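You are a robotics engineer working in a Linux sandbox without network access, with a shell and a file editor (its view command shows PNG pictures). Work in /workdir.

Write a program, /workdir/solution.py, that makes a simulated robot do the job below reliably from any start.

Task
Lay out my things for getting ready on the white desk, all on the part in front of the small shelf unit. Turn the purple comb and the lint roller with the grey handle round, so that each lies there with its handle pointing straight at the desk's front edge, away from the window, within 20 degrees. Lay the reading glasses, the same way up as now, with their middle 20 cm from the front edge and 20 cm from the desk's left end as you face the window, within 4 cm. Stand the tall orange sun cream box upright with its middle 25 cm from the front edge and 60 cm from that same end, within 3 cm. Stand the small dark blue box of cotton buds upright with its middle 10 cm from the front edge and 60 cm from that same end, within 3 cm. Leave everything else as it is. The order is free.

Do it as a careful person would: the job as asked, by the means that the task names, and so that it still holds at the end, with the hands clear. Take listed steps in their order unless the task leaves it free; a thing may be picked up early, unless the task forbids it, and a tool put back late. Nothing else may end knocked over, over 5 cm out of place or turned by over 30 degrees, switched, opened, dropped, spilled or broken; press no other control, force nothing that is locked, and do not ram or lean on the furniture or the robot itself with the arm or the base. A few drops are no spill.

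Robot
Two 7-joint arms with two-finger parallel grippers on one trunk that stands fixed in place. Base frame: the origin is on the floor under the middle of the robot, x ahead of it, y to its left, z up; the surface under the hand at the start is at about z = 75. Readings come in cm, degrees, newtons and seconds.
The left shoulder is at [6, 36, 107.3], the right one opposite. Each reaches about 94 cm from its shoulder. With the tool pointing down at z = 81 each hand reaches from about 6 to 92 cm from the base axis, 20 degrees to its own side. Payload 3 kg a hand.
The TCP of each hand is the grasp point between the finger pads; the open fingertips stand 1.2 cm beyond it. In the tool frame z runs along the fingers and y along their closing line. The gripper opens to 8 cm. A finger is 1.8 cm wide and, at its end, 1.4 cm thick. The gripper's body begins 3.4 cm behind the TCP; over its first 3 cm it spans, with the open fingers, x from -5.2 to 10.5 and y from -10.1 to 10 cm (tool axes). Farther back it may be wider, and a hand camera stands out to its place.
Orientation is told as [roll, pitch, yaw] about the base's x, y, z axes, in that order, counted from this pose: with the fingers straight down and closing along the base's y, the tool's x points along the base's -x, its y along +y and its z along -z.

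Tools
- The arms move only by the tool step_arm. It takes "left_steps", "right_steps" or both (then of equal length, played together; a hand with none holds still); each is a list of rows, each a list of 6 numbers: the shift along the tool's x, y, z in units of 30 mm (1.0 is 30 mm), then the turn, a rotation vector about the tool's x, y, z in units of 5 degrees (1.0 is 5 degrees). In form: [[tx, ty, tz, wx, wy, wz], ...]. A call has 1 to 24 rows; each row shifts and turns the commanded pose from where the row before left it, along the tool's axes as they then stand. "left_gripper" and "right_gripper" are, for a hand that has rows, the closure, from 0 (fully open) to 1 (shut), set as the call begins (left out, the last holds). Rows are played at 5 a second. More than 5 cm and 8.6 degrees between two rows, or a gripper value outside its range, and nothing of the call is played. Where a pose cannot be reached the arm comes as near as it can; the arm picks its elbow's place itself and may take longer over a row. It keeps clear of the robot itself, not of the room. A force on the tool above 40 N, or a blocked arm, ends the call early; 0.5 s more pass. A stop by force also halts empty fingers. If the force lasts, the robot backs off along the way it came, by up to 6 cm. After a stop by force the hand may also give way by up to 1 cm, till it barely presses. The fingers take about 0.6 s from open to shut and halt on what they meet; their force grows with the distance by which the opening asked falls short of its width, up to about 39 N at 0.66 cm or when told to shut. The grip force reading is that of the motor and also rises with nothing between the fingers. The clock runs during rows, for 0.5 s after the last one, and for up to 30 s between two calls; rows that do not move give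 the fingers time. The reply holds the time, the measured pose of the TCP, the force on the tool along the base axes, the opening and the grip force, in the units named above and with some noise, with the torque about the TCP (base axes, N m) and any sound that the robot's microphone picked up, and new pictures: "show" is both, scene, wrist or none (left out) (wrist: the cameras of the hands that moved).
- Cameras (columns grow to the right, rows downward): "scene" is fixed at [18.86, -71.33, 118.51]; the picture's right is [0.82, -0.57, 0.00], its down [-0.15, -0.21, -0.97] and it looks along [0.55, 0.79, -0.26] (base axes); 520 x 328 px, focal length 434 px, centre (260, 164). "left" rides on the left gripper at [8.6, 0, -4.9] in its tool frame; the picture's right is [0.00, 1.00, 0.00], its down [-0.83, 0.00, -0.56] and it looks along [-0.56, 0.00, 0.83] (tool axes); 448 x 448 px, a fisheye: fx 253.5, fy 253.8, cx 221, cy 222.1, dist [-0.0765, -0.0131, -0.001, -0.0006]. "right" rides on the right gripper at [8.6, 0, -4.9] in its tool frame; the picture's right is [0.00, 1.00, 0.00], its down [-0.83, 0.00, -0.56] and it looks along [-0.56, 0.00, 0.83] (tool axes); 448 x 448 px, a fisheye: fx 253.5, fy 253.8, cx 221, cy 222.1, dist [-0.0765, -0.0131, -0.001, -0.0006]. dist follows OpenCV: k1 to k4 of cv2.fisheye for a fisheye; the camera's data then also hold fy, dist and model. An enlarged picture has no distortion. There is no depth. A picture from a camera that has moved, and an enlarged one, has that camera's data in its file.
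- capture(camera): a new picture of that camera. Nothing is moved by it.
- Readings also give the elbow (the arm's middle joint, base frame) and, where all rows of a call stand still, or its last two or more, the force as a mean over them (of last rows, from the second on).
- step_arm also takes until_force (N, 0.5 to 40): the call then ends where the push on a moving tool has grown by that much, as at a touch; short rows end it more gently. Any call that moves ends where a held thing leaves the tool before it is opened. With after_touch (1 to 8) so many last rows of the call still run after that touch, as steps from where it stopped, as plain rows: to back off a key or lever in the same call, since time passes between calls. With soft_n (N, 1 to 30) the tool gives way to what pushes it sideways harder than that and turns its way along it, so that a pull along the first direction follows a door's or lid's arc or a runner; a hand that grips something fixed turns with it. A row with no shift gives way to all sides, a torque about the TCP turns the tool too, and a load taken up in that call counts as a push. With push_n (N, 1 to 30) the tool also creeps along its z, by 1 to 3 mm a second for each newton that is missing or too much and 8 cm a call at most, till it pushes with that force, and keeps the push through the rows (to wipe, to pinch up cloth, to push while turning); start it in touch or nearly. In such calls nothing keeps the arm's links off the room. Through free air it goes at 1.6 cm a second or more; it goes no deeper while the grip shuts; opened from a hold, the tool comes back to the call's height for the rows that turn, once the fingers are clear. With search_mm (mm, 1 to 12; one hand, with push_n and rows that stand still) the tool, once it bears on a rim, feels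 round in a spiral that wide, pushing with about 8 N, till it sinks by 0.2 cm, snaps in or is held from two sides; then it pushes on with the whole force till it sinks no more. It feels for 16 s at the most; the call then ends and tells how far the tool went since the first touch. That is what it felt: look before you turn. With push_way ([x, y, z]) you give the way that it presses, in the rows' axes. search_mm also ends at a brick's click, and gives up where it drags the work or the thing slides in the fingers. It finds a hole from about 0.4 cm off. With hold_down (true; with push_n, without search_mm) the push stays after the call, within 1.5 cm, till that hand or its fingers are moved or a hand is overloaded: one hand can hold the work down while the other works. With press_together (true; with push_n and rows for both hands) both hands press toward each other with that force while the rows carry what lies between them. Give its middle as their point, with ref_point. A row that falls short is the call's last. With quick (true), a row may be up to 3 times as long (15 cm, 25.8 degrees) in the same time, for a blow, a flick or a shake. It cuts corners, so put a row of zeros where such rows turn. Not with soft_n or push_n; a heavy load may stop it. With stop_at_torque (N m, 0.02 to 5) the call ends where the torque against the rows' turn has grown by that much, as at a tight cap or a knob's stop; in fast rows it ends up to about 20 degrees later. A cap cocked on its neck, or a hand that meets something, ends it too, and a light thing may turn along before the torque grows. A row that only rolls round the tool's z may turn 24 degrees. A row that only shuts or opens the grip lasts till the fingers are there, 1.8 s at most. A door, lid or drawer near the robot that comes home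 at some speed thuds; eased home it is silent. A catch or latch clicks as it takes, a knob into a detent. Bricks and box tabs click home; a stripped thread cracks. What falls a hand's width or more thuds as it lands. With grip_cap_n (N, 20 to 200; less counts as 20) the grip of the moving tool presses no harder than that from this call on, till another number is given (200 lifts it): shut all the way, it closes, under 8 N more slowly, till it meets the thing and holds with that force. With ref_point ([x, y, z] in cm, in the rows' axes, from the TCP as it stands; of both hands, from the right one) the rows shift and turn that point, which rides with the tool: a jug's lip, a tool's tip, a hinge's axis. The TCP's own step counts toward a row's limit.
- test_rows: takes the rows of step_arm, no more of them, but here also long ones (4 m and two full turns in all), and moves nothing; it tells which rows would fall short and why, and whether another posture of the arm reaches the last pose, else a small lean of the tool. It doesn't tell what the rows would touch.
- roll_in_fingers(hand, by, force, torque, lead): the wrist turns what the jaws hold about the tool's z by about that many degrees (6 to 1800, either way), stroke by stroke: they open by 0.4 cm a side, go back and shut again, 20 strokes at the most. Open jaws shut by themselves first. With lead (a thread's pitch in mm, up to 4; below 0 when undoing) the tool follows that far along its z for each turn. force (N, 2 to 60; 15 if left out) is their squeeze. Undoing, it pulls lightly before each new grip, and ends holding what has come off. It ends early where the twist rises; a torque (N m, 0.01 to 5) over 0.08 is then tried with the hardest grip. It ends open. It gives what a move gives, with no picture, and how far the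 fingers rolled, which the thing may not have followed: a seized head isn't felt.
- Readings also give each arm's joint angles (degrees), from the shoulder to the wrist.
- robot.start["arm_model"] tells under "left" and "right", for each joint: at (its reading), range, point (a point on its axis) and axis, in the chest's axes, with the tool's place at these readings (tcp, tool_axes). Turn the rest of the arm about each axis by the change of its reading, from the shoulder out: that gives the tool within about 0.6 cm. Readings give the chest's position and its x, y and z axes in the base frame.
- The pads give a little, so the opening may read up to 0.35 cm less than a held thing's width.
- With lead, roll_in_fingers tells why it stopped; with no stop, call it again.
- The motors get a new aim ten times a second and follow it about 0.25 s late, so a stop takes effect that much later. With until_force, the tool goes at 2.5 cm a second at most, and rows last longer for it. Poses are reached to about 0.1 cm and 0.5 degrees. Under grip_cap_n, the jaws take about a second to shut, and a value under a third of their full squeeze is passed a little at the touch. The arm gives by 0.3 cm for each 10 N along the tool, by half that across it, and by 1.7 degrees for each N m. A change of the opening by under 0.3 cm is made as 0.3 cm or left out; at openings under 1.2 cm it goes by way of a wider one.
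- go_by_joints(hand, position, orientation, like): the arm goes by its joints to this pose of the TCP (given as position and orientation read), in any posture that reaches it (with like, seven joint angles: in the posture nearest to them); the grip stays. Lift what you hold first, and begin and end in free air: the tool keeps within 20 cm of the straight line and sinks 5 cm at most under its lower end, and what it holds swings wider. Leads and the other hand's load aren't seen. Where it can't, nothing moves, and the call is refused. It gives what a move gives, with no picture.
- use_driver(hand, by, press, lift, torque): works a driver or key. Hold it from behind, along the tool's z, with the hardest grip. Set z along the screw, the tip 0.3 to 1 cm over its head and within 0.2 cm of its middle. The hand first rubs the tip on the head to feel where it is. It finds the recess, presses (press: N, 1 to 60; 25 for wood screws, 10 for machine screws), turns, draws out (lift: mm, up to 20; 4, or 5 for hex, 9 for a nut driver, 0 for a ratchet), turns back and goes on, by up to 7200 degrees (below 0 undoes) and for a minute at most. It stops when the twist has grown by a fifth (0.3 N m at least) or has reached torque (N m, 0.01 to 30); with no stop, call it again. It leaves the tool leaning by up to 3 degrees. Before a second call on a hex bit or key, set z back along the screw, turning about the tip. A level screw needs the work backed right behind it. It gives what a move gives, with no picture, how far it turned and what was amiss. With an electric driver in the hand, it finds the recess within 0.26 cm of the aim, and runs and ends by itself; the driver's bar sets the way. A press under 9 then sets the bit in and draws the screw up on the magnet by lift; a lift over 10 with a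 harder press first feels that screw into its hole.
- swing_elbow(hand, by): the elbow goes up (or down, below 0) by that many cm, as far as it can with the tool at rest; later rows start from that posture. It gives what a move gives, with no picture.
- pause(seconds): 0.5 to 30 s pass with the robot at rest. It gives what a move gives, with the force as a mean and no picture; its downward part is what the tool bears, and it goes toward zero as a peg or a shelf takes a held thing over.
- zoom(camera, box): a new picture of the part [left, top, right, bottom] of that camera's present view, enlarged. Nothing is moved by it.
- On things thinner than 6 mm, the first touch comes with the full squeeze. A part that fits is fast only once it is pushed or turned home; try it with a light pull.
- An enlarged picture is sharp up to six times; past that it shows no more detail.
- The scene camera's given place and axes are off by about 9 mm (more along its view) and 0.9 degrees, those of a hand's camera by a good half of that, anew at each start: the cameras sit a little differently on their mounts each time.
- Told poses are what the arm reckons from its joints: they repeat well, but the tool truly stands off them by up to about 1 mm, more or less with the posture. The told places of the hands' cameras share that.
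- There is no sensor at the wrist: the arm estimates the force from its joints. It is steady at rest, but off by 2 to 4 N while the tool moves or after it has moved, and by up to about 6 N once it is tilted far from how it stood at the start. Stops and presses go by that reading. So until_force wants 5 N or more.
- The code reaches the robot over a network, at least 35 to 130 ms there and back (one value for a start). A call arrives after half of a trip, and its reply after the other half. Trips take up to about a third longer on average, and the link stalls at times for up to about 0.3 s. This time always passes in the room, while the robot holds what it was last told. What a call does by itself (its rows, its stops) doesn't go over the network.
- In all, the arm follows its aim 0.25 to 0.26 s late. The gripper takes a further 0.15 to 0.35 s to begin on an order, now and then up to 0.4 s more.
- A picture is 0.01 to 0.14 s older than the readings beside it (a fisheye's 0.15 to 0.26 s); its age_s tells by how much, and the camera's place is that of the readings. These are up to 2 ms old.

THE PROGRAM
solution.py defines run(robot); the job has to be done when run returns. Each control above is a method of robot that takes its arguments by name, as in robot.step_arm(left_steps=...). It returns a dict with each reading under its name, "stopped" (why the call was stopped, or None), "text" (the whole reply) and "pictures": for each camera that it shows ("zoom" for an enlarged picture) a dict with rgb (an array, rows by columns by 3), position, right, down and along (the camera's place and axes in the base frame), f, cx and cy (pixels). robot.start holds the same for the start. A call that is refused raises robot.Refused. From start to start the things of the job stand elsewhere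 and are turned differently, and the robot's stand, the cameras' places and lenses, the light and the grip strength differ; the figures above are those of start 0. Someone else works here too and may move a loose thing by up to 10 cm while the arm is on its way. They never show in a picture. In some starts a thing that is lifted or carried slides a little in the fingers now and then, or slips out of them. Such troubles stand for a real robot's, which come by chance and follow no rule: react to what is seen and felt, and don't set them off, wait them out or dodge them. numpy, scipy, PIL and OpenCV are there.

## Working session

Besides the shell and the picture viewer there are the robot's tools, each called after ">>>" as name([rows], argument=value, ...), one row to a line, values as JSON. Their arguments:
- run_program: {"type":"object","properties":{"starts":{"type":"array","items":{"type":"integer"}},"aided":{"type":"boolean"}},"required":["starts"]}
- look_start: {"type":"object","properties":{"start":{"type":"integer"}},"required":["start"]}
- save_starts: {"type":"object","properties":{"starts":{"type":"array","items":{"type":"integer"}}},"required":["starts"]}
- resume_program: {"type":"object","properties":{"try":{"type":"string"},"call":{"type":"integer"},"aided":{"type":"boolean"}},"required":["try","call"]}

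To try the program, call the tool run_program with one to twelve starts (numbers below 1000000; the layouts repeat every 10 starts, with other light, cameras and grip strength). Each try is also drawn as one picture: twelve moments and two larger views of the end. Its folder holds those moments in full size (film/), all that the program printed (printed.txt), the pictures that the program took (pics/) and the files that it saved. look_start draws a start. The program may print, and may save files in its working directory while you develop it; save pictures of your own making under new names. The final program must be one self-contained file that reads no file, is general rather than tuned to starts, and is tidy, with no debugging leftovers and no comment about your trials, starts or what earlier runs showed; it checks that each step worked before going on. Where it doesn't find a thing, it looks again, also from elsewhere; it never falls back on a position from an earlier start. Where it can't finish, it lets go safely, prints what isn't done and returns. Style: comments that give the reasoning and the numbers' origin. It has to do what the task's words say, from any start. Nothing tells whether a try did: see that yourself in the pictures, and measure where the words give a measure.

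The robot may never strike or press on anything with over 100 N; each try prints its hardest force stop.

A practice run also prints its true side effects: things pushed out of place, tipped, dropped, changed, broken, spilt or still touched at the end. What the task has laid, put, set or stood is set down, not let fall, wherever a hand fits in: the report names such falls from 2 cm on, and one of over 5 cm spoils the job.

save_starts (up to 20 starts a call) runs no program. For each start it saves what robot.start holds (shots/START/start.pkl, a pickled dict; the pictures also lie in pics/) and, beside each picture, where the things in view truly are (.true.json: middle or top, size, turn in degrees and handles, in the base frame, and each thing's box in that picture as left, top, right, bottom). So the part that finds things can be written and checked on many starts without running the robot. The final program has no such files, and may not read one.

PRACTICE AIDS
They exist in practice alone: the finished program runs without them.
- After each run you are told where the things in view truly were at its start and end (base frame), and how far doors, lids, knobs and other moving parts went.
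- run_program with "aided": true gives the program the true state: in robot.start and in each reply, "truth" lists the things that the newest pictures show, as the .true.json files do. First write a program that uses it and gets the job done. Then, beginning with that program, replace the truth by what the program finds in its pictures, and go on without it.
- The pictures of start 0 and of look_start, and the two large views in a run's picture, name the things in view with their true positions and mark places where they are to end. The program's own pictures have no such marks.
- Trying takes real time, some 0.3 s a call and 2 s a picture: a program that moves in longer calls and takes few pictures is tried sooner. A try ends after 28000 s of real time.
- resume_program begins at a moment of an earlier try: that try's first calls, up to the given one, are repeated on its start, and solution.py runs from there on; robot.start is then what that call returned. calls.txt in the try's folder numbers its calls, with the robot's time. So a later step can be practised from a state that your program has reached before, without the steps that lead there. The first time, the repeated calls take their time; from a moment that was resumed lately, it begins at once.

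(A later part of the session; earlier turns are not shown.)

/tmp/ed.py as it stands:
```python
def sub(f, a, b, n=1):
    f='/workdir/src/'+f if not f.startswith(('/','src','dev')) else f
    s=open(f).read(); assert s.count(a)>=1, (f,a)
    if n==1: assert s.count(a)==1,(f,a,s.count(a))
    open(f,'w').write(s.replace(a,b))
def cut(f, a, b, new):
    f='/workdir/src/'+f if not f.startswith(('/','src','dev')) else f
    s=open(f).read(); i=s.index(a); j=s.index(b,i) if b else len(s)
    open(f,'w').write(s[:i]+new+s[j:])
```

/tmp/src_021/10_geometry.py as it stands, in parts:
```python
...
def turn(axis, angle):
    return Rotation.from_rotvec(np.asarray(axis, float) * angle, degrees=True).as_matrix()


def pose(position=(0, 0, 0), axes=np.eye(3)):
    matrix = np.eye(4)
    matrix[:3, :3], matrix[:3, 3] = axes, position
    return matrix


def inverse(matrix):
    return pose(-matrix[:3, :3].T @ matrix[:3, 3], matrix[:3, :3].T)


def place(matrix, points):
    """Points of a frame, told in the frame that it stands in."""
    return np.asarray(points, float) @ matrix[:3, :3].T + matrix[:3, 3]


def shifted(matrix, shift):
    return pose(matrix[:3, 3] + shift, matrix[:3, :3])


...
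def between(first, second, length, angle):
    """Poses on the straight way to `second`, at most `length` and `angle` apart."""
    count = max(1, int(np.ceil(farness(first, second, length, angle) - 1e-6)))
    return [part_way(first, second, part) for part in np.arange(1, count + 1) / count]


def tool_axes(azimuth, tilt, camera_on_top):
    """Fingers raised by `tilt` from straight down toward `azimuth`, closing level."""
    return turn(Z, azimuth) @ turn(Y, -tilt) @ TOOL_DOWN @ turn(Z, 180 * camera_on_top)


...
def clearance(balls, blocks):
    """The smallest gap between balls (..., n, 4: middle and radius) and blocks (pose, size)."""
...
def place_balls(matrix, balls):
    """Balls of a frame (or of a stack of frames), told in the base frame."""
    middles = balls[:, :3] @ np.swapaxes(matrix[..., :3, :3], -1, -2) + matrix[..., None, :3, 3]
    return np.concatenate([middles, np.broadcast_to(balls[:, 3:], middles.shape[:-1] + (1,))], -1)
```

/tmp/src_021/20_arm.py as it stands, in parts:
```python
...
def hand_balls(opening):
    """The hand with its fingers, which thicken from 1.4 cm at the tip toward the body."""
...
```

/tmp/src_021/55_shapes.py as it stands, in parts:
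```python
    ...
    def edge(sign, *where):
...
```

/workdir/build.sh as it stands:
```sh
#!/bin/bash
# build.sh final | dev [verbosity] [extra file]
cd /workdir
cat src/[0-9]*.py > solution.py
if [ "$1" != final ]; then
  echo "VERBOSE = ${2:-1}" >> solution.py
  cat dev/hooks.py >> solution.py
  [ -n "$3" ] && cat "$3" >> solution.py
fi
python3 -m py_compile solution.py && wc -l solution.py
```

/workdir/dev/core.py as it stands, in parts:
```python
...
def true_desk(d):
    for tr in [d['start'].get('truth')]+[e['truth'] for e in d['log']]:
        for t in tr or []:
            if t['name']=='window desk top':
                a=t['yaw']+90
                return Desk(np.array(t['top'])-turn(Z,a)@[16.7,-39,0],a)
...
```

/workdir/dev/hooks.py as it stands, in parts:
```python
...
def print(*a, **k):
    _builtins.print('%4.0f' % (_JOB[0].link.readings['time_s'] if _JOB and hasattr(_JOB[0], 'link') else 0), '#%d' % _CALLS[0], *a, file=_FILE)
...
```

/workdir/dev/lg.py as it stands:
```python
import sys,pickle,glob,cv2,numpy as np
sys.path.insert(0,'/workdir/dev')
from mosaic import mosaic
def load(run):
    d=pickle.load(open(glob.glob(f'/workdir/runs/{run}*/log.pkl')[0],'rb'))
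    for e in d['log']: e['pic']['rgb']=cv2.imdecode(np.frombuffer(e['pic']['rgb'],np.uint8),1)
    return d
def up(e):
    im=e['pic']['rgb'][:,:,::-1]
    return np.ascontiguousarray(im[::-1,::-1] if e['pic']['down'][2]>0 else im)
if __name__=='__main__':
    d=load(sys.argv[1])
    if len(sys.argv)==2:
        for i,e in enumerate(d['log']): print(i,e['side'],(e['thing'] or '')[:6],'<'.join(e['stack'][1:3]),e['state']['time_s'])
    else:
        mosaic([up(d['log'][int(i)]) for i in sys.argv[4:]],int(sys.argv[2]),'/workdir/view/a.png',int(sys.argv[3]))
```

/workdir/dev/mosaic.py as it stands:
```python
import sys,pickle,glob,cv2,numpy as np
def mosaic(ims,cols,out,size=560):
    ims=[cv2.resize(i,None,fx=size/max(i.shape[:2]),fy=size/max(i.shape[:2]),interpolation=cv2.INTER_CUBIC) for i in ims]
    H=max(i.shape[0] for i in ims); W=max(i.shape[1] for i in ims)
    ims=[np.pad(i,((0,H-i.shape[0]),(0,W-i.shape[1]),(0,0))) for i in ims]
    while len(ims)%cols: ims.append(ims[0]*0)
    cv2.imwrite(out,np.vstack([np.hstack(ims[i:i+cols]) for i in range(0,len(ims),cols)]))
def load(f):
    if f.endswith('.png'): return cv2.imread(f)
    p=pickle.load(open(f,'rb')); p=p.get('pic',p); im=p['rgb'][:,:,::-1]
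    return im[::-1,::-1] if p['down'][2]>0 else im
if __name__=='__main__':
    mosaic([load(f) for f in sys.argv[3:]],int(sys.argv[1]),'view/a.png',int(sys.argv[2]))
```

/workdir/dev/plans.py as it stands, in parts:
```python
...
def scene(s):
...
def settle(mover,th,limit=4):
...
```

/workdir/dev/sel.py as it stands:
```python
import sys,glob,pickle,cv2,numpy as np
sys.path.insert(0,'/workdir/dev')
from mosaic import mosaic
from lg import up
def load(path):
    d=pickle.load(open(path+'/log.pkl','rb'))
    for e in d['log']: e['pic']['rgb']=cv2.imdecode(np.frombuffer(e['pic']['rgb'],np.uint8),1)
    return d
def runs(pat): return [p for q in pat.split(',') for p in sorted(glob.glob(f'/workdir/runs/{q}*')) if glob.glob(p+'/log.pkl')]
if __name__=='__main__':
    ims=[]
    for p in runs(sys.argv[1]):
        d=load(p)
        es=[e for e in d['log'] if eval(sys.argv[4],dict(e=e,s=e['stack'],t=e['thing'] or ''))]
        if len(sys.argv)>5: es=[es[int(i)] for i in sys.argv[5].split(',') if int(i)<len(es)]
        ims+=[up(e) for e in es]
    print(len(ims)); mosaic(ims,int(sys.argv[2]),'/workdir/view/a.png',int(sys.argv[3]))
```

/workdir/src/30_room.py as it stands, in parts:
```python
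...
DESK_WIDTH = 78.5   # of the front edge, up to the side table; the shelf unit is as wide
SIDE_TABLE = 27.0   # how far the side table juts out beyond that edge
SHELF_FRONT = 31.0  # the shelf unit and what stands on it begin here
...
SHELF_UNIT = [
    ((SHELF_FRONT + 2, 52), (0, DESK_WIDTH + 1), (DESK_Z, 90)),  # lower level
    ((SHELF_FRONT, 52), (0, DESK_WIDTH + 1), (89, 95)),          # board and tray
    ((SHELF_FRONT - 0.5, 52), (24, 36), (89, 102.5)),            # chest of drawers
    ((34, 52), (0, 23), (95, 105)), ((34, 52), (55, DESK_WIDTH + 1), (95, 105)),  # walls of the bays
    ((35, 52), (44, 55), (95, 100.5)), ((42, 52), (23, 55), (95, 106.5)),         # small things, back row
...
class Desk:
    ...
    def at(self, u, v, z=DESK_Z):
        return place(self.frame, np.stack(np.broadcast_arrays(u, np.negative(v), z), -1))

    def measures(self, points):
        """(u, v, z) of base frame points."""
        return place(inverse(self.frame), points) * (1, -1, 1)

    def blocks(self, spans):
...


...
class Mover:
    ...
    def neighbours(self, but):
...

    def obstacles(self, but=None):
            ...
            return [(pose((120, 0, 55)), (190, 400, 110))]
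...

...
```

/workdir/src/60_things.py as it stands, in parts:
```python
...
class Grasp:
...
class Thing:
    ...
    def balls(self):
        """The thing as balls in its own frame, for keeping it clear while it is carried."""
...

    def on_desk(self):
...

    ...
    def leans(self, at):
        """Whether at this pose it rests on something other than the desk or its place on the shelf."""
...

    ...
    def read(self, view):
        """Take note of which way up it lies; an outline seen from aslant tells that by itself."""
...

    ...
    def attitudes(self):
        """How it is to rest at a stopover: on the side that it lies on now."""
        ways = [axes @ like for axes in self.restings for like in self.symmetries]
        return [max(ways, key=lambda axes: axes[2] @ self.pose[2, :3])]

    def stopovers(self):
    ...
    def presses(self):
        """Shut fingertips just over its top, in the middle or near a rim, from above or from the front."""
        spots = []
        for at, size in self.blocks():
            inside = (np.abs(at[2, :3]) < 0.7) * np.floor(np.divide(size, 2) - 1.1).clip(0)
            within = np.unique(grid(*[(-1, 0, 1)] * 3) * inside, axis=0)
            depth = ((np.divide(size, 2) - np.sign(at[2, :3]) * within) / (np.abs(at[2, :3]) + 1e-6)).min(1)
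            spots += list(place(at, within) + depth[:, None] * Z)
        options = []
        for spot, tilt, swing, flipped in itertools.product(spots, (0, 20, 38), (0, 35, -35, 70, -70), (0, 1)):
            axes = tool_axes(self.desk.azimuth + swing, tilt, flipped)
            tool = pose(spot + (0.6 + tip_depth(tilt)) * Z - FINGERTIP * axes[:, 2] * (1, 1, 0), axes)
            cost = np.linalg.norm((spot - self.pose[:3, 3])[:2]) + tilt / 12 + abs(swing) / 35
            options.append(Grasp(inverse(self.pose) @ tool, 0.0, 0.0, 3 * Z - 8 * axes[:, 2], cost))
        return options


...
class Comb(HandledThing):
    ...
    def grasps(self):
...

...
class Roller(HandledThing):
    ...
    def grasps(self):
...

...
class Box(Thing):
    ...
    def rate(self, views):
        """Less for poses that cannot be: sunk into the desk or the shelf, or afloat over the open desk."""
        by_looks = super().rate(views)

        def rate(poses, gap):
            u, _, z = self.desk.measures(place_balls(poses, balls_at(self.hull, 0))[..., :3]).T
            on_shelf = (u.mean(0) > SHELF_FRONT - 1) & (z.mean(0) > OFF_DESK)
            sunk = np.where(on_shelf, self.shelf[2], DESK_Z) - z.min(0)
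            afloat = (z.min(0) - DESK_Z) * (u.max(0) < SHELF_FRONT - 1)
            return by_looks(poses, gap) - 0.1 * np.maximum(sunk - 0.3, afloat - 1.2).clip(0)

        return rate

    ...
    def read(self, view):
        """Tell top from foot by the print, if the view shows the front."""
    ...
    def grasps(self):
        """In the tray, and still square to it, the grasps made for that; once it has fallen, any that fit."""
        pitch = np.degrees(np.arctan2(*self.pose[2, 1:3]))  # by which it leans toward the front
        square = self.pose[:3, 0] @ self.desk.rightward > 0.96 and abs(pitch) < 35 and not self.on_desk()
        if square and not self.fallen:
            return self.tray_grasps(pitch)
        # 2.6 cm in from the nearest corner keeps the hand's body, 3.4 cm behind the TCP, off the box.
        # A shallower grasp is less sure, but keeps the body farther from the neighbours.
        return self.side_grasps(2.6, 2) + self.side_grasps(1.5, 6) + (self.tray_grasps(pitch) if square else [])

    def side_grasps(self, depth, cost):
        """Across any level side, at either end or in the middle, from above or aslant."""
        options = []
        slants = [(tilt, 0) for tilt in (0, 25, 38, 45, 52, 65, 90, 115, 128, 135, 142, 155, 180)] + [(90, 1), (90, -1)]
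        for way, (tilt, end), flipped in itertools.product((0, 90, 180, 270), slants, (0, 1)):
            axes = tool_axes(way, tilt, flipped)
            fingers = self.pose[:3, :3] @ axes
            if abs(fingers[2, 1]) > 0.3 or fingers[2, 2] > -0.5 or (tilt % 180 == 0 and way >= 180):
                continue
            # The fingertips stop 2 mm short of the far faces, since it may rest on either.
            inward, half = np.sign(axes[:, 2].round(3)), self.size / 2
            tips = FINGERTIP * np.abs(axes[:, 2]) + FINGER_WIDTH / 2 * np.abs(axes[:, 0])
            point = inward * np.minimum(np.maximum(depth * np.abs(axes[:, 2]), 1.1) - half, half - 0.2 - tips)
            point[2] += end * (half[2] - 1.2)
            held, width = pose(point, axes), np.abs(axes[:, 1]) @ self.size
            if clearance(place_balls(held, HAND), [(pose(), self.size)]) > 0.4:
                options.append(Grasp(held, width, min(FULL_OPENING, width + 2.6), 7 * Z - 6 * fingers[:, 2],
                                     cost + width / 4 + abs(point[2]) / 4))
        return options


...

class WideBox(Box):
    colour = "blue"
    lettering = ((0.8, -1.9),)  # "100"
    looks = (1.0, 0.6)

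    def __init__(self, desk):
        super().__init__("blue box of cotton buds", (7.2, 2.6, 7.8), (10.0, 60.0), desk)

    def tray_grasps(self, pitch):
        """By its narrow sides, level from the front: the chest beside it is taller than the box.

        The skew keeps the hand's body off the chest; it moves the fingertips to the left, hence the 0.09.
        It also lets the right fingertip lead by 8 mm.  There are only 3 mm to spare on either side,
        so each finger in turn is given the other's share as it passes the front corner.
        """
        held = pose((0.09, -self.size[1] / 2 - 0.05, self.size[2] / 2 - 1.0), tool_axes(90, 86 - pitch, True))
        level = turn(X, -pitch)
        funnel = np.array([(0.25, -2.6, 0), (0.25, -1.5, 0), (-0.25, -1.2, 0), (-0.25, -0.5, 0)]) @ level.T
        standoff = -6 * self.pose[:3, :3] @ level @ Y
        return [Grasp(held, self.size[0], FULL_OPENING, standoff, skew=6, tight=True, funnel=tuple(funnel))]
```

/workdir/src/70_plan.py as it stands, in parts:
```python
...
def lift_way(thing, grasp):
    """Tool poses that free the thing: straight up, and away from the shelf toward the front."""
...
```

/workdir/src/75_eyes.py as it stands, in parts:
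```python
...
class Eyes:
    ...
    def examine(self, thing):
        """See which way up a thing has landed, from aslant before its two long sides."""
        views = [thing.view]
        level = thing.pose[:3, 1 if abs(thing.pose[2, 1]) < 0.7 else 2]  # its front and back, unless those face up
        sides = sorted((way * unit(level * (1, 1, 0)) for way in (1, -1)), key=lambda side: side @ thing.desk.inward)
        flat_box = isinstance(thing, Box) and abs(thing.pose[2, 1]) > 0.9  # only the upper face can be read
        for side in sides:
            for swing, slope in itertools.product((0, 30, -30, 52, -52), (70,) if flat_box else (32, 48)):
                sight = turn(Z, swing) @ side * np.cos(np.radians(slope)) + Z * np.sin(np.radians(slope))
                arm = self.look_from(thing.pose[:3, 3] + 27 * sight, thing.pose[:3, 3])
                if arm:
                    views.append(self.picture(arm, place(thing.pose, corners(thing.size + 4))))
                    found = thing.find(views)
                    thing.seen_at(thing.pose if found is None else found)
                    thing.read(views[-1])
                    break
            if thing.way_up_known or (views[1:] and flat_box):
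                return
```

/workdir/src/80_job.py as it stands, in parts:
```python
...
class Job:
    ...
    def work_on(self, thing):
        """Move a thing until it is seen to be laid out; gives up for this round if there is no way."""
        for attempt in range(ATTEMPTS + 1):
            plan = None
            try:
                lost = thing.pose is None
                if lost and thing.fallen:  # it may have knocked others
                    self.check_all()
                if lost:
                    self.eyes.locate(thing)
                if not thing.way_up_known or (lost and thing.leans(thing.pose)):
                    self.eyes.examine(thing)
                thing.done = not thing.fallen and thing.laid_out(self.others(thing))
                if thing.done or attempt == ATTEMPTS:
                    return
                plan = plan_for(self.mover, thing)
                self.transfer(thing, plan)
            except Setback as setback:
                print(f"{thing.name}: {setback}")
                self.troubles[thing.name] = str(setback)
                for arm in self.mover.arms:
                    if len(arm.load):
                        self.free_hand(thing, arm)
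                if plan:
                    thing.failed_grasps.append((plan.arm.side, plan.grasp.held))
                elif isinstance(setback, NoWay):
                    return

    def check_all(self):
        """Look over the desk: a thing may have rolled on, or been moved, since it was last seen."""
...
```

```bash
cd /workdir; grep -n -B6 -A8 "arm was stopped" runs/022_start81/dev.txt | cut -c1-330; for s in 77 79 82; do echo == $s; grep -A40 "TEST DROP" runs/022_start$s/dev.txt | cut -c1-150 | grep -v "held\]" | tail -24; done
```

```text
1-   7 #4   find purple comb 0.90 [13.9 32.9 75.2] up 1.0 err [-0.  -0.6  0. ] -0
2-   7 #4   plan lint roller left cost 0.7 goal [17.3 71.5 77.6] up 1.0  tilt 0 w 2.3 0.1s
3-  25 #14    [truth] lint roller [15.5 44.8 77.6] yaw -137.0 tilt 1 moved 0.2
4-  27 #15    [held] lint roller [ 1.84 -0.    0.49] tilt 1 opening 2.32
5-  29 #16    [stop] go_by_joints stopped (left hand): the held thing left the tool
6-  29 #16    [held] lint roller [ 3.98 -0.29  3.31] tilt 0 opening 0.0
7:  29 #16 lint roller: the left arm was stopped: stopped (left hand): the held thing left the tool; the commanded pose is now the measured one
8-  42 #25   find purple comb 1.00 [13.9 32.8 75.2] up 1.0 err [-0.  -0.5  0. ] -0
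9-  43 #27   find lint roller 0.85 [15.2 53.4 77.5] up 1.0 err [ 0.1 -0.5 -0.1] 0
10-  46 #29   find lint roller 0.87 [15.2 53.3 77.5] up 1.0 err [-0.  -0.6 -0.1] -1
11-  46 #29   plan lint roller left cost 3.7 goal [17.3 71.5 77.6] up 1.0  tilt 0 w 2.3 0.2s
12-  61 #38   find lint roller 0.68 [15.8 53.4 77.5] up 1.0 err [ 0.5 -0.1 -0.1] 0
13-  68 #41    [truth] lint roller [15.8 52.8 77.6] yaw 160.0 tilt 0 moved 0.2
14-  70 #42    [held] lint roller [-2.13 -0.04  0.54] tilt 1 opening 2.35
15-  89 #54   find lint roller 0.84 [17.5 71.5 77.6] up 1.0 err [-0.3 -0.4 -0. ] -0
== 77
 253 #161   find orange sun c 0.68 [33.6 37.2 97.5] up 1.0 err [-6.9  4.7 -0.1] -81
 256 #163   find orange sun c 0.73 [33.4 37.4 97.5] up 1.0 err [-7.1  4.6 -0.1] -83
 259 #166   find orange sun c 0.63 [-1.4 32.2 77.1] up 0.0 err [-41.9   9.5 -20.5] 0
 262 #168   find orange sun c 0.64 [-1.2 32.2 77.1] up 0.0 err [-41.7   9.6 -20.5] 0
 266 #171   find orange sun c 0.60 [-1.8 50.4 76.4] up 0.0 err [-42.3  -8.6 -21.2] -88
 268 #173   find orange sun c 0.62 [-1.8 50.4 76.4] up 0.0 err [-42.3  -8.7 -21.2] -88
 274 #176   find orange sun c 0.59 [-1.3 67.  82.1] up 1.0 err [-41.7 -25.3 -15.5] -1
 277 #178   find orange sun c 0.61 [-1.3 67.  82.1] up 1.0 err [-41.7 -25.3 -15.5] -1
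 282 #181   find orange sun c 0.59 [38.9 37.1 97.5] up 1.0 err [-1.6  4.9 -0.1] 83
 285 #183   find orange sun c 0.62 [38.8 37.2 97.5] up 1.0 err [-1.7  4.8 -0.1] 81
 285 #183 orange sun cream box: there is no way to take it and put it down
 290 #188   find lint roller 0.76 [17.4 70.8 77.6] up 1.0 err [-0.   0.8 -0. ] -0
 292 #192 blue box of cotton buds: there is no way to take it and put it down
 292 #192 orange sun cream box: there is no way to take it and put it down
 295 #196   find lint roller 0.76 [17.4 70.8 77.6] up 1.0 err [-0.   0.8 -0. ] -0
 297 #200 blue box of cotton buds: there is no way to take it and put it down
 297 #200 orange sun cream box: there is no way to take it and put it down
 300 #204   find lint roller 0.77 [17.4 70.8 77.6] up 1.0 err [-0.   0.8 -0. ] -0
 302 #208 blue box of cotton buds: there is no way to take it and put it down
 302 #208 orange sun cream box: there is no way to take it and put it down
 304 #212   find lint roller 0.76 [17.4 70.8 77.6] up 1.0 err [-0.   0.8 -0. ] -0
 310 #217 Not done: blue box of cotton buds (there is no way to take it and put it down)
 310 #217 Not done: orange sun cream box (there is no way to take it and put it down)
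 310 #217 cpu 69 s FAILED 0 deg (17,71), 1 deg (16,31), 0.2 cm, 30.7 cm tilt 45, 23.9 cm tilt 8
== 79
 305 #185   plan orange sun c right cost 2.0 goal [25.  60.  82.1] up 1.0  tilt 50 w 4.2 0.1s
 328 #199    [truth] orange sun cream box [34.1 42.1 95.2] yaw -90.0 tilt 69 moved 11.3
 328 #199    [truth] black hair clip 9 [35.7 43.9 92. ] yaw -89.0 tilt 90 moved 3.1
 328 #199    [truth] brown hair clip 8 [35.9 39.  92. ] yaw -92.0 tilt 91 moved 3.3
 330 #201 orange sun cream box: TEST DROP phase 1 14/29 from [ 29.  42. 112.]
 347 #212   find lint roller 0.79 [17.2 71.3 77.5] up 1.0 err [-0.3  0.4 -0.1] 1
 348 #214   find purple comb 0.71 [15.7 30.9 75.2] up 1.0 err [-0.5  0.1 -0. ] 1
 353 #221   find orange sun c 0.95 [33.3 41.8 96.5] up 0.4 err [-0.8  0.3  1.3] 1
 360 #223   find orange sun c 0.97 [33.4 41.8 96.4] up 0.4 err [-0.7  0.3  1.2] 1
 369 #227   find orange sun c 0.96 [34.  41.9 95.8] up -0.3 err [-0.2  0.2  0.6] 0
 369 #227 orange sun cream box: there is no way to take it and put it down
 386 #233   find lint roller 0.79 [17.2 71.3 77.5] up 1.0 err [-0.4  0.3 -0.1] 1
 387 #235   find purple comb 0.71 [15.7 30.9 75.2] up 1.0 err [-0.5  0.1 -0. ] 0
 395 #243 orange sun cream box: there is no way to take it and put it down
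 413 #249   find lint roller 0.80 [17.1 71.3 77.5] up 1.0 err [-0.4  0.4 -0.1] 1
 415 #251   find purple comb 0.71 [15.7 30.9 75.2] up 1.0 err [-0.5  0.1 -0. ] 1
 423 #259 orange sun cream box: there is no way to take it and put it down
 442 #265   find lint roller 0.80 [17.1 71.3 77.5] up 1.0 err [-0.4  0.4 -0.1] 1
 443 #267   find purple comb 0.71 [15.6 31.  75.2] up 1.0 err [-0.6  0.1 -0. ] 0
 451 #275 orange sun cream box: there is no way to take it and put it down
 470 #281   find lint roller 0.80 [17.1 71.3 77.5] up 1.0 err [-0.4  0.4 -0.1] 1
 471 #283   find purple comb 0.71 [15.6 30.9 75.2] up 1.0 err [-0.6  0.1 -0. ] 1
 476 #288 Not done: orange sun cream box (there is no way to take it and put it down)
 476 #288 cpu 115 s FAILED 0 deg (18,72), 1 deg (16,31), 0.2 cm, 0.7 cm, 20.1 cm tilt 69
== 82
 356 #233   plan orange sun c right cost 2.6 goal [25.  60.  82.1] up 1.0  tilt 50 w 4.2 0.1s
 369 #241 orange sun cream box: it is not where it was
 369 #241   plan orange sun c right cost 0.8 goal [25.  60.  82.1] up 1.0  tilt 55 w 4.2 0.1s
 388 #253    [truth] orange sun cream box [34.2 41.8 95. ] yaw -91.0 tilt 62 moved 11.1
 388 #253    [truth] black hair clip 9 [33.8 44.9 92. ] yaw -91.0 tilt 90 moved 1.7
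 388 #253    [truth] brown hair clip 8 [36.  38.7 92. ] yaw -86.0 tilt 90 moved 3.6
 390 #255 orange sun cream box: TEST DROP phase 1 14/27 from [ 27.  42. 112.]
 401 #260    [truth] clear hair pin case [39.4 48.3 95.3] yaw -92.0 tilt 0 moved 0.2
 407 #266   find lint roller 0.69 [17.2 71.2 77.5] up 1.0 err [-0.2  0.5 -0.1] 0
 414 #275   find orange sun c 0.94 [32.  41.5 96.5] up 0.5 err [-2.2  0.3  1.5] -0
 421 #277   find orange sun c 0.98 [32.1 41.5 96.5] up 0.5 err [-2.1  0.3  1.5] -0
 434 #283   find orange sun c 0.79 [28.  41.5 99. ] up 0.7 err [-6.2  0.4  4. ] -25
 440 #285   find orange sun c 0.83 [ 26.7  41.3 100.6] up 0.6 err [-7.5  0.5  5.6] -28
 448 #288   find orange sun c 0.79 [27.2 35.  96.8] up 0.4 err [-7.   6.8  1.8] -28
 454 #290   find orange sun c 0.74 [27.3 35.  96.7] up 0.4 err [-6.9  6.8  1.7] -27
 462 #293   find orange sun c 0.94 [33.8 41.4 96.3] up 0.5 err [-0.4  0.5  1.3] 1
 469 #295   find orange sun c 0.95 [33.8 41.3 96.2] up 0.5 err [-0.4  0.5  1.2] 2
 476 #298 orange sun cream box: there is no way to take it and put it down
 489 #305    [truth] pink tray [36.4 45.2 92.3] yaw -91.0 tilt 0 moved 0.2
 495 #312 orange sun cream box: there is no way to take it and put it down
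 513 #326 orange sun cream box: there is no way to take it and put it down
 531 #340 orange sun cream box: there is no way to take it and put it down
 550 #353 Not done: orange sun cream box (there is no way to take it and put it down)
 550 #353 cpu 102 s FAILED 0 deg (18,72), 0 deg (17,31), 0.6 cm, 0.1 cm, 20.6 cm tilt 62
```

```bash
cd /workdir; grep -A22 "TEST DROP" runs/022_start77/dev.txt | cut -c1-150 | grep -v "held\]" | head -24; python3 dev/sel.py 022_start77,022_start79,022_start82 4 330 "'examine' in s or ('locate' in s and 'close_up' in s and e['state']['time_s']>190 and true_z(e)>115 ) if 0 else ('examine' in s)"; cat > /tmp/t5.py <<'E'
exec(open('/workdir/dev/core.py').read())
ims=[]
for r in ('77','79','82'):
    d=load('runs/022_start'+r); k=true_desk(d); n=0
    for i,e in enumerate(d['log']):
        m=k.measures(np.array(e['pic']['position']))
        if e['state']['time_s']>(190 if r=='77' else 330 if r=='79' else 390) and (('examine' in e['stack']) or ('locate' in e['stack'] and m[0]>12)) and n<4:
            print(r,i,round(e['state']['time_s']),e['stack'][:4],m,e['thing']); ims.append(up(e)); n+=1
mosaic(ims,4,'/workdir/view/a.png',300)
E
python3 /tmp/t5.py
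```

```text
 160 #106 blue box of cotton buds: TEST DROP phase 1 11/24 from [ 24.  43. 104.]
 176 #116   find lint roller 0.75 [16.8 71.  77.6] up 1.0 err [-0.7  0.5 -0. ] -0
 179 #122   find blue box of  0.97 [34.5 42.8 96.8] up 0.7 err [-1.1  0.1  0.1] -2
 185 #124   find blue box of  1.00 [34.5 42.8 96.9] up 0.7 err [-1.1  0.1  0.2] -1
 190 #127   find blue box of  0.90 [28.8 42.1 99. ] up 0.7 err [-6.8  0.8  2.3] -7
 196 #129   find blue box of  0.90 [28.9 42.1 98.9] up 0.7 err [-6.7  0.8  2.2] -8
 204 #132   find blue box of  0.77 [32.8 19.5 80.6] up 0.1 err [ -2.9  23.5 -16.1] -84
 210 #134   find blue box of  0.81 [32.7 19.3 80.7] up 0.1 err [ -3.   23.6 -16. ] -81
 214 #137   find blue box of  0.97 [35.1 42.7 96.8] up 0.7 err [-0.5  0.2  0.1] -5
 219 #139   find blue box of  1.00 [35.1 42.7 96.8] up 0.7 err [-0.5  0.2  0.1] -5
 225 #142 blue box of cotton buds: there is no way to take it and put it down
 246 #154    [truth] clear hair pin case [40.1 48.5 95.4] yaw -90.0 tilt 5 moved 0.4
 247 #156   find orange sun c 0.84 [ 7.6 -2.5 77.1] up 0.0 err [-33.1  44.3 -20.5] -90
 250 #158   find orange sun c 0.82 [ 7.7 -2.5 77.1] up 0.0 err [-33.   44.3 -20.5] -89
 253 #161   find orange sun c 0.68 [33.6 37.2 97.5] up 1.0 err [-6.9  4.7 -0.1] -81
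 256 #163   find orange sun c 0.73 [33.4 37.4 97.5] up 1.0 err [-7.1  4.6 -0.1] -83
 259 #166   find orange sun c 0.63 [-1.4 32.2 77.1] up 0.0 err [-41.9   9.5 -20.5] 0
 262 #168   find orange sun c 0.64 [-1.2 32.2 77.1] up 0.0 err [-41.7   9.6 -20.5] 0
 266 #171   find orange sun c 0.60 [-1.8 50.4 76.4] up 0.0 err [-42.3  -8.6 -21.2] -88
 268 #173   find orange sun c 0.62 [-1.8 50.4 76.4] up 0.0 err [-42.3  -8.7 -21.2] -88
 274 #176   find orange sun c 0.59 [-1.3 67.  82.1] up 1.0 err [-41.7 -25.3 -15.5] -1
 277 #178   find orange sun c 0.61 [-1.3 67.  82.1] up 1.0 err [-41.7 -25.3 -15.5] -1
 282 #181   find orange sun c 0.59 [38.9 37.1 97.5] up 1.0 err [-1.6  4.9 -0.1] 83
10
77 25 214 ['picture', 'sight', 'locate', 'work_on'] [ 18.74  36.83 118.97] blue box of cotton buds
77 26 219 ['picture', 'close_up', 'sight', 'locate'] [ 18.74  36.83 118.96] blue box of cotton buds
77 27 225 ['picture', 'examine', 'work_on', 'run'] [ 11.98  41.83 111.1 ] blue box of cotton buds
77 28 233 ['picture', 'sight', 'locate', 'work_on'] [ 18.76  36.85 118.98] orange sun cream box
79 41 353 ['picture', 'sight', 'locate', 'work_on'] [ 18.99  37.12 118.95] orange sun cream box
79 42 360 ['picture', 'close_up', 'sight', 'locate'] [ 18.99  37.12 118.95] orange sun cream box
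79 43 369 ['picture', 'examine', 'work_on', 'run'] [ 24.2   41.43 121.82] orange sun cream box
79 49 395 ['picture', 'examine', 'work_on', 'run'] [ 24.72  42.   121.16] orange sun cream box
82 55 462 ['picture', 'sight', 'locate', 'work_on'] [ 19.44  37.01 118.97] orange sun cream box
82 56 469 ['picture', 'close_up', 'sight', 'locate'] [ 19.44  37.01 118.97] orange sun cream box
82 57 476 ['picture', 'examine', 'work_on', 'run'] [ 11.36  41.65 110.5 ] orange sun cream box
82 63 495 ['picture', 'examine', 'work_on', 'run'] [ 11.57  41.48 109.62] orange sun cream box
```

View /workdir/view/a.png

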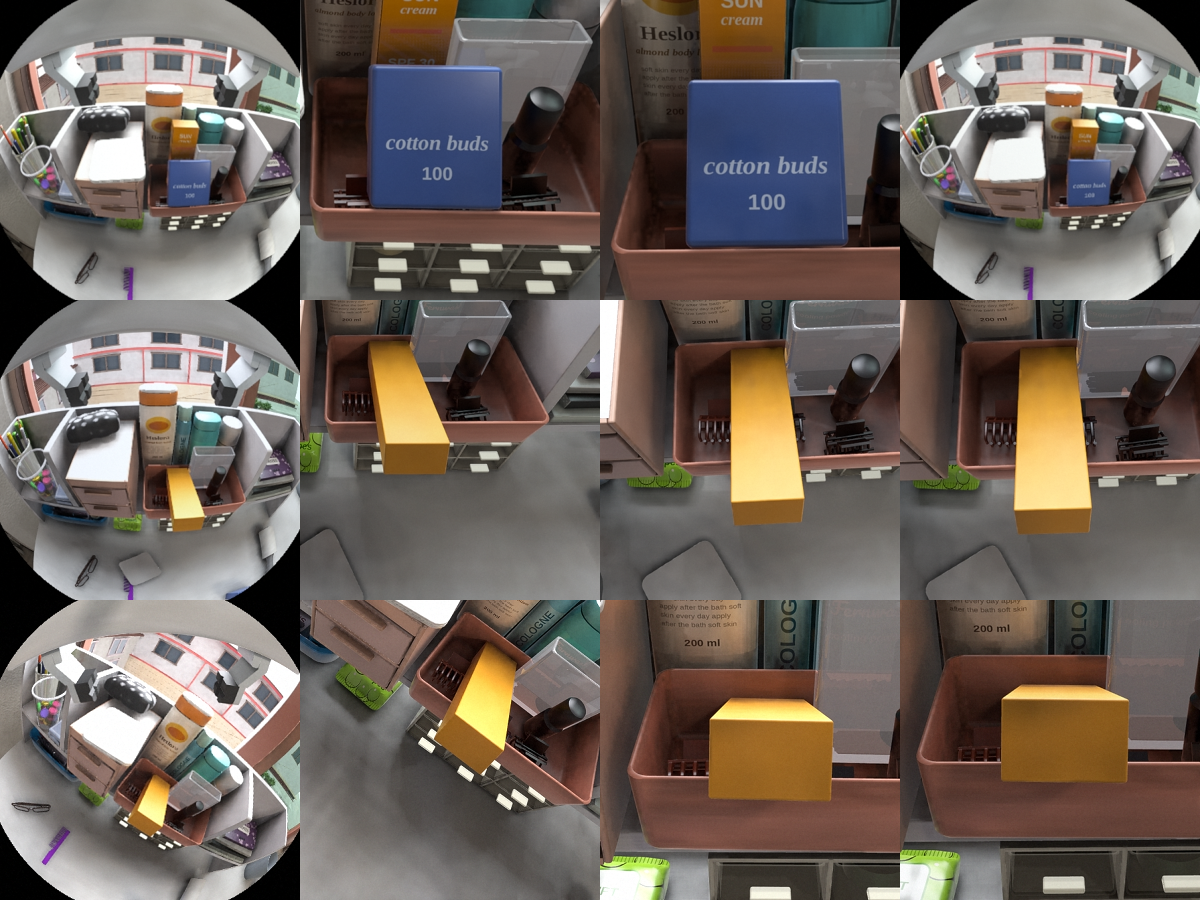

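```bash
cd /workdir; cat > /tmp/e3.py <<'E'
exec(open('/tmp/ed.py').read())
sub('60_things.py','''        """Less for poses that cannot be: sunk into the desk or the shelf, or afloat over the open desk."""''',
'''        """Less for poses that cannot be: sunk into a top, afloat over the open desk, or beyond its edge."""''')
sub('60_things.py','''            u, _, z = self.desk.measures(place_balls(poses''','''            u, v, z = self.desk.measures(place_balls(poses''')
sub('60_things.py','''            return by_looks(poses, gap) - 0.1 * np.maximum(sunk - 0.3, afloat - 1.2).clip(0)
''','''            beyond = -np.minimum(v.mean(0), u.mean(0) + SIDE_TABLE * (v.mean(0) > DESK_WIDTH))
            return by_looks(poses, gap) - 0.1 * np.max([sunk - 0.3, afloat - 1.2, 2 * beyond + 1], 0).clip(0)
''')
sub('60_things.py','''fingers[2, 2] > -0.5 or (tilt % 180 == 0 and way >= 180):''','''fingers[2, 2] > flattest or (tilt % 180 == 0 and way >= 180):''')
sub('60_things.py','''        options = []
        slants =''','''        options, flattest = [], -0.5 if self.on_desk() else 0.0  # on the desk, a flatter hand would touch that
        slants =''')
sub('60_things.py','''        """How it is to rest at a stopover: on the side that it lies on now."""
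        ways = [axes @ like for axes in self.restings for like in self.symmetries]
        return [max(ways, key=lambda axes: axes[2] @ self.pose[2, :3])]
''','''        """How it is to rest at a stopover: on the side that it lies on now, or on one that it leans toward."""
        ways = {tuple(np.round((axes @ like)[2], 2)): axes @ like for like in self.symmetries for axes in self.restings}
        nearest = max(np.dot(up, self.pose[2, :3]) for up in ways)
        return [axes for up, axes in ways.items() if np.dot(up, self.pose[2, :3]) > 0.35 * nearest]
''')
sub('75_eyes.py','''abs(thing.pose[2, 1]) > 0.9  # only the upper face can be read
''','''abs(thing.pose[2, 1]) > 0.8  # only the upper face can be read
        swings = (0, 30, -30, 52, -52)[thing.leans(thing.pose):]  # how it leans shows best from the side
''')
sub('75_eyes.py','itertools.product((0, 30, -30, 52, -52), (70,)','itertools.product(swings, (70,)')
sub('80_job.py','''                elif isinstance(setback, NoWay):
                    return
''','''                elif isinstance(setback, NoWay):
                    thing.pose, thing.fallen = None, True  # look anew in the next round, for any way of lying
                    return
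''')
E
python3 /tmp/e3.py
cat > dev/lean.py <<'E'
import sys; sys.argv=['x']; __name__='y'
exec(open('/workdir/dev/plans.py').read())
cases=[(3,(35.4,42.7,96.7),-44),(3,(35.0,42.7,96.9),-46),(3,(35.8,42.5,96.5),-42),(3,(34.2,42.6,94.6),25),(3,(33,42.6,95.3),45),(3,(35.6,42.6,94.4),-12),(3,(35.5,42.6,94.4),12),
       (4,(34.1,42.1,95.2),69),(4,(33.8,41.4,96.2),62),(4,(34.2,41.8,95.0),62),(4,(39.4,41.6,97.6),-18),(4,(37.4,41.6,97.4),18),(4,(36,41.6,96.6),40),(4,(36.5,41.6,100.5),-40)]
for k,c,pitch in cases:
    out=[]
    for s in (0,1,3,5,7):
        mover=scene(s)
        for th in mover.things[:k]: settle(mover,th)
        th=mover.things[k]; th.fallen=True
        th.pose=th.last=pose(mover.desk.at(*c),turn(Z,mover.desk.azimuth-90)@turn(X,pitch))
        t0=time.time(); ok,tr=settle(mover,th); out.append('%s %s %.0fs'%('ok' if ok else 'NO',' '.join(tr[::2]),time.time()-t0))
    print(th.name[:6],c,pitch,out,flush=True)
E
timeout 560 python3 dev/lean.py
```

```text
blue b (35.4, 42.7, 96.7) -44 ['NO NoWay 0s', 'NO NoWay 0s', 'NO NoWay 0s', 'NO NoWay 0s', 'NO NoWay 0s']
blue b (35.0, 42.7, 96.9) -46 ['NO NoWay 0s', 'NO NoWay 0s', 'NO NoWay 0s', 'NO NoWay 0s', 'NO NoWay 0s']
blue b (35.8, 42.5, 96.5) -42 ['NO NoWay 0s', 'NO NoWay 0s', 'NO NoWay 0s', 'NO NoWay 0s', 'NO NoWay 0s']
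blue b (34.2, 42.6, 94.6) 25 ['ok l2 0s', 'ok l2 0s', 'ok l2 0s', 'ok l2 0s', 'ok l2 0s']
blue b (33, 42.6, 95.3) 45 ['ok r6 1s', 'ok l7 0s', 'ok l6 1s', 'ok l6 0s', 'ok l6 1s']
blue b (35.6, 42.6, 94.4) -12 ['ok l5 0s', 'ok l5 0s', 'ok l5 0s', 'ok l6 0s', 'ok l5 0s']
blue b (35.5, 42.6, 94.4) 12 ['ok l2 0s', 'ok l2 0s', 'ok l2 0s', 'ok l2 0s', 'ok l2 0s']
orange (34.1, 42.1, 95.2) 69 ['ok r7 1s', 'ok l8 1s', 'ok r7 1s', 'ok r7 1s', 'ok r7 1s']
orange (33.8, 41.4, 96.2) 62 ['ok r7 1s', 'ok l8 1s', 'ok r7 1s', 'ok r7 1s', 'ok r7 1s']
orange (34.2, 41.8, 95.0) 62 ['ok r9 1s', 'ok l9 0s', 'ok r9 1s', 'ok r9 1s', 'ok r9 1s']
orange (39.4, 41.6, 97.6) -18 ['NO NoWay 0s', 'NO NoWay 0s', 'NO NoWay 0s', 'NO NoWay 0s', 'NO NoWay 0s']
orange (37.4, 41.6, 97.4) 18 ['ok r2 0s', 'ok l2 0s', 'ok r2 0s', 'ok r2 0s', 'ok l2 0s']
orange (36, 41.6, 96.6) 40 ['NO NoWay 0s', 'NO NoWay 0s', 'NO NoWay 0s', 'NO NoWay 0s', 'NO NoWay 0s']
orange (36.5, 41.6, 100.5) -40 ['NO NoWay 1s', 'ok l6 0s', 'ok r6 l7 3s', 'ok r6 r7 3s', 'ok l6 l7 2s']
```

```bash
cd /workdir; cat > /tmp/t6.py <<'E'
import sys; sys.argv=['x']; __name__='y'
exec(open('/workdir/dev/plans.py').read())
for k,c,pitch in [(3,(35.4,42.7,96.7),-44),(4,(39.4,41.6,97.6),-18),(4,(36,41.6,96.6),40)]:
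    mover=scene(0)
    for th in mover.things[:k]: settle(mover,th)
    th=mover.things[k]; th.fallen=True
    th.pose=th.last=pose(mover.desk.at(*c),turn(Z,mover.desk.azimuth-90)@turn(X,pitch))
    res=[]
    for g in th.grasps():
        tool=g.tool(th.pose); way_in=between(tool,shifted(tool,g.standoff),4,15); lifts=lift_way(th,g)
        bl=mover.desk.blocks(SHELF_UNIT)+mover.neighbours(th)
        cl=np.array([[clearance(place_balls(t,hand_balls(g.opening)),[b]) for b in bl] for t in [tool]+way_in+lifts])
        i,j=np.unravel_index(cl.argmin(),cl.shape)
        loaded = np.vstack([hand_balls(g.width), place_balls(inverse(g.held), th.balls())])
        res.append((round(float(cl.min()),2),int(i),int(j),'tcp',mover.desk.measures(tool[:3,3]),'dir',tool[:3,2].round(2),'cam up',round(tool[2,0],1),g.width,round(float(clearance(place_balls(lifts[-1],loaded),mover.obstacles(th))),1)))
    print(th.name,pitch)
    for r in sorted(res,key=lambda r:-r[0])[:6]: print('  ',*r)
E
python3 /tmp/t6.py
```

```text
blue box of cotton buds -44
   -0.7 0 1 tcp [33.52 42.7  95.32] dir [ 0.99  0.   -0.1 ] cam up -1.0 7.200000000000001 4.7
   -0.7 0 1 tcp [33.52 42.7  95.32] dir [ 0.99  0.   -0.1 ] cam up 1.0 7.200000000000002 4.7
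   -1.06 0 1 tcp [33.17 42.7  94.96] dir [ 0.99  0.   -0.1 ] cam up -1.0 7.200000000000001 4.7
   -1.06 0 1 tcp [33.17 42.7  94.96] dir [ 0.99  0.   -0.1 ] cam up 1.0 7.200000000000002 4.7
   -1.3 0 1 tcp [33.19 42.7  94.94] dir [ 0.95  0.   -0.33] cam up -0.9 7.200000000000001 4.7
   -1.3 0 1 tcp [33.19 42.7  94.94] dir [ 0.95  0.   -0.33] cam up 0.9 7.200000000000002 4.7
orange sun cream box -18
   -0.1 0 6 tcp [ 40.75  41.6  102.69] dir [ 0.45 -0.   -0.89] cam up -0.5 4.200000000000001 7.4
   -0.1 0 6 tcp [ 40.75  41.6  102.69] dir [ 0.45 -0.   -0.89] cam up 0.5 4.200000000000001 7.4
   -0.13 0 8 tcp [ 40.73  41.6  102.48] dir [ 0.34 -0.   -0.94] cam up 0.3 4.200000000000001 7.4
   -0.2 0 6 tcp [ 40.94  41.6  103.32] dir [ 0.34 -0.   -0.94] cam up -0.3 4.200000000000001 7.4
   -0.2 0 6 tcp [ 40.94  41.6  103.32] dir [ 0.34 -0.   -0.94] cam up 0.3 4.200000000000001 7.4
   -0.23 0 6 tcp [ 40.81  41.6  102.92] dir [ 0.56 -0.   -0.83] cam up -0.6 4.200000000000001 7.4
orange sun cream box 40
   -0.2 0 2 tcp [ 33.11  41.6  100.05] dir [ 0.64  0.   -0.77] cam up -0.6 4.200000000000001 4.9
   -0.2 0 2 tcp [ 33.11  41.6  100.05] dir [ 0.64  0.   -0.77] cam up 0.6 4.2 4.9
   -0.2 0 2 tcp [ 32.72  41.6  100.04] dir [ 0.91  0.   -0.42] cam up -0.9 4.200000000000001 4.9
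   -0.2 0 2 tcp [ 32.72  41.6  100.04] dir [ 0.91  0.   -0.42] cam up 0.9 4.200000000000001 4.9
   -0.2 0 2 tcp [ 32.56  41.6  100.31] dir [ 0.98  0.   -0.21] cam up -1.0 4.200000000000001 4.9
   -0.2 0 2 tcp [ 32.56  41.6  100.31] dir [ 0.98  0.   -0.21] cam up 1.0 4.200000000000001 4.9
```

```bash
cd /workdir; cat > /tmp/e4.py <<'E'
exec(open('/tmp/ed.py').read())
sub('30_room.py','((SHELF_FRONT - 0.5, 52), (24, 36), (89, 102.5)),            # chest of drawers','((SHELF_FRONT - 0.5, 52), (24, 35.3), (89, 102.5)),          # chest of drawers')
sub('60_things.py','abs(pitch) < 35 and','abs(pitch) < 52 and')
cut('60_things.py','''        options = []
        for cost, tilt in ((0, 50)''','class WideBox','''        options = []
        for (cost, tilt), shallow in itertools.product(((0, 50), (0.5, 55), (1.5, 60), (3, 65), (4, 42)), (0, 1)):
            held = pose((0, -0.4 - 0.7 * shallow, self.size[2] / 2 - 1.3), tool_axes(90, tilt - pitch, True))
            options.append(Grasp(held, self.size[0], 6.4, -8 * self.pose[:3, :3] @ held[:3, 2], cost + 6 * shallow))
        return options


''')
sub('60_things.py','''        held = pose((0.09, -self.size[1] / 2 - 0.05, self.size[2] / 2 - 1.0), tool_axes(90, 86 - pitch, True))
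''','''        front = (0.09, -self.size[1] / 2 - 0.05 + abs(pitch) / 100, 0)  # a leaning face is met by the pads' corners
        # 1 cm under its top; lower on a box that is perched on the rim, where its top is too far back.
        along = min(self.size[2] / 2 - 1.0, (self.TRAY_RIM + 2.3 - place(self.pose, front)[2]) / self.pose[2, 2])
        held = pose(front + max(along, -2.5) * Z, tool_axes(90, 86 - pitch, True))
''')
E
python3 /tmp/e4.py; timeout 560 python3 dev/lean.py
```

```text
blue b (35.4, 42.7, 96.7) -44 ['ok r2 r6 1s', 'ok l2 l7 1s', 'ok l2 l7 1s', 'ok l2 l8 1s', 'ok l2 l7 1s']
blue b (35.0, 42.7, 96.9) -46 ['ok r2 r6 1s', 'ok l2 l7 1s', 'ok l2 l7 1s', 'ok l2 l8 1s', 'ok l2 l7 1s']
blue b (35.8, 42.5, 96.5) -42 ['ok r2 r6 1s', 'ok l2 l7 1s', 'ok l2 r6 1s', 'ok r3 r6 1s', 'ok l2 r6 1s']
blue b (34.2, 42.6, 94.6) 25 ['ok l2 0s', 'ok l2 0s', 'ok l2 0s', 'ok l2 0s', 'ok l2 0s']
blue b (33, 42.6, 95.3) 45 ['ok r2 0s', 'ok l3 0s', 'ok l2 0s', 'ok l2 0s', 'ok l2 0s']
blue b (35.6, 42.6, 94.4) -12 ['ok l5 0s', 'ok l5 0s', 'ok l5 0s', 'ok l6 0s', 'ok l5 0s']
blue b (35.5, 42.6, 94.4) 12 ['ok l2 0s', 'ok l2 0s', 'ok l2 0s', 'ok l2 0s', 'ok l2 0s']
orange (34.1, 42.1, 95.2) 69 ['ok r7 1s', 'ok l8 1s', 'ok r7 1s', 'ok r7 1s', 'ok r7 1s']
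orange (33.8, 41.4, 96.2) 62 ['ok r7 1s', 'ok l8 1s', 'ok r7 1s', 'ok r7 1s', 'ok r7 1s']
orange (34.2, 41.8, 95.0) 62 ['ok r9 1s', 'ok l9 0s', 'ok r9 1s', 'ok r9 1s', 'ok r9 1s']
orange (39.4, 41.6, 97.6) -18 ['ok l10 0s', 'ok l8 0s', 'ok l8 0s', 'ok r9 0s', 'ok l8 0s']
orange (37.4, 41.6, 97.4) 18 ['ok r2 0s', 'ok l2 0s', 'ok r2 0s', 'ok r2 0s', 'ok l2 0s']
orange (36, 41.6, 96.6) 40 ['ok r6 0s', 'ok l7 0s', 'ok r6 0s', 'ok r6 0s', 'ok r6 0s']
orange (36.5, 41.6, 100.5) -40 ['ok l3 l8 2s', 'ok l6 0s', 'ok r12 1s', 'ok r13 1s', 'ok r13 1s']
```

```bash
cd /workdir; ./build.sh dev 1 dev/drop2.py
```

```text
2242 solution.py
```

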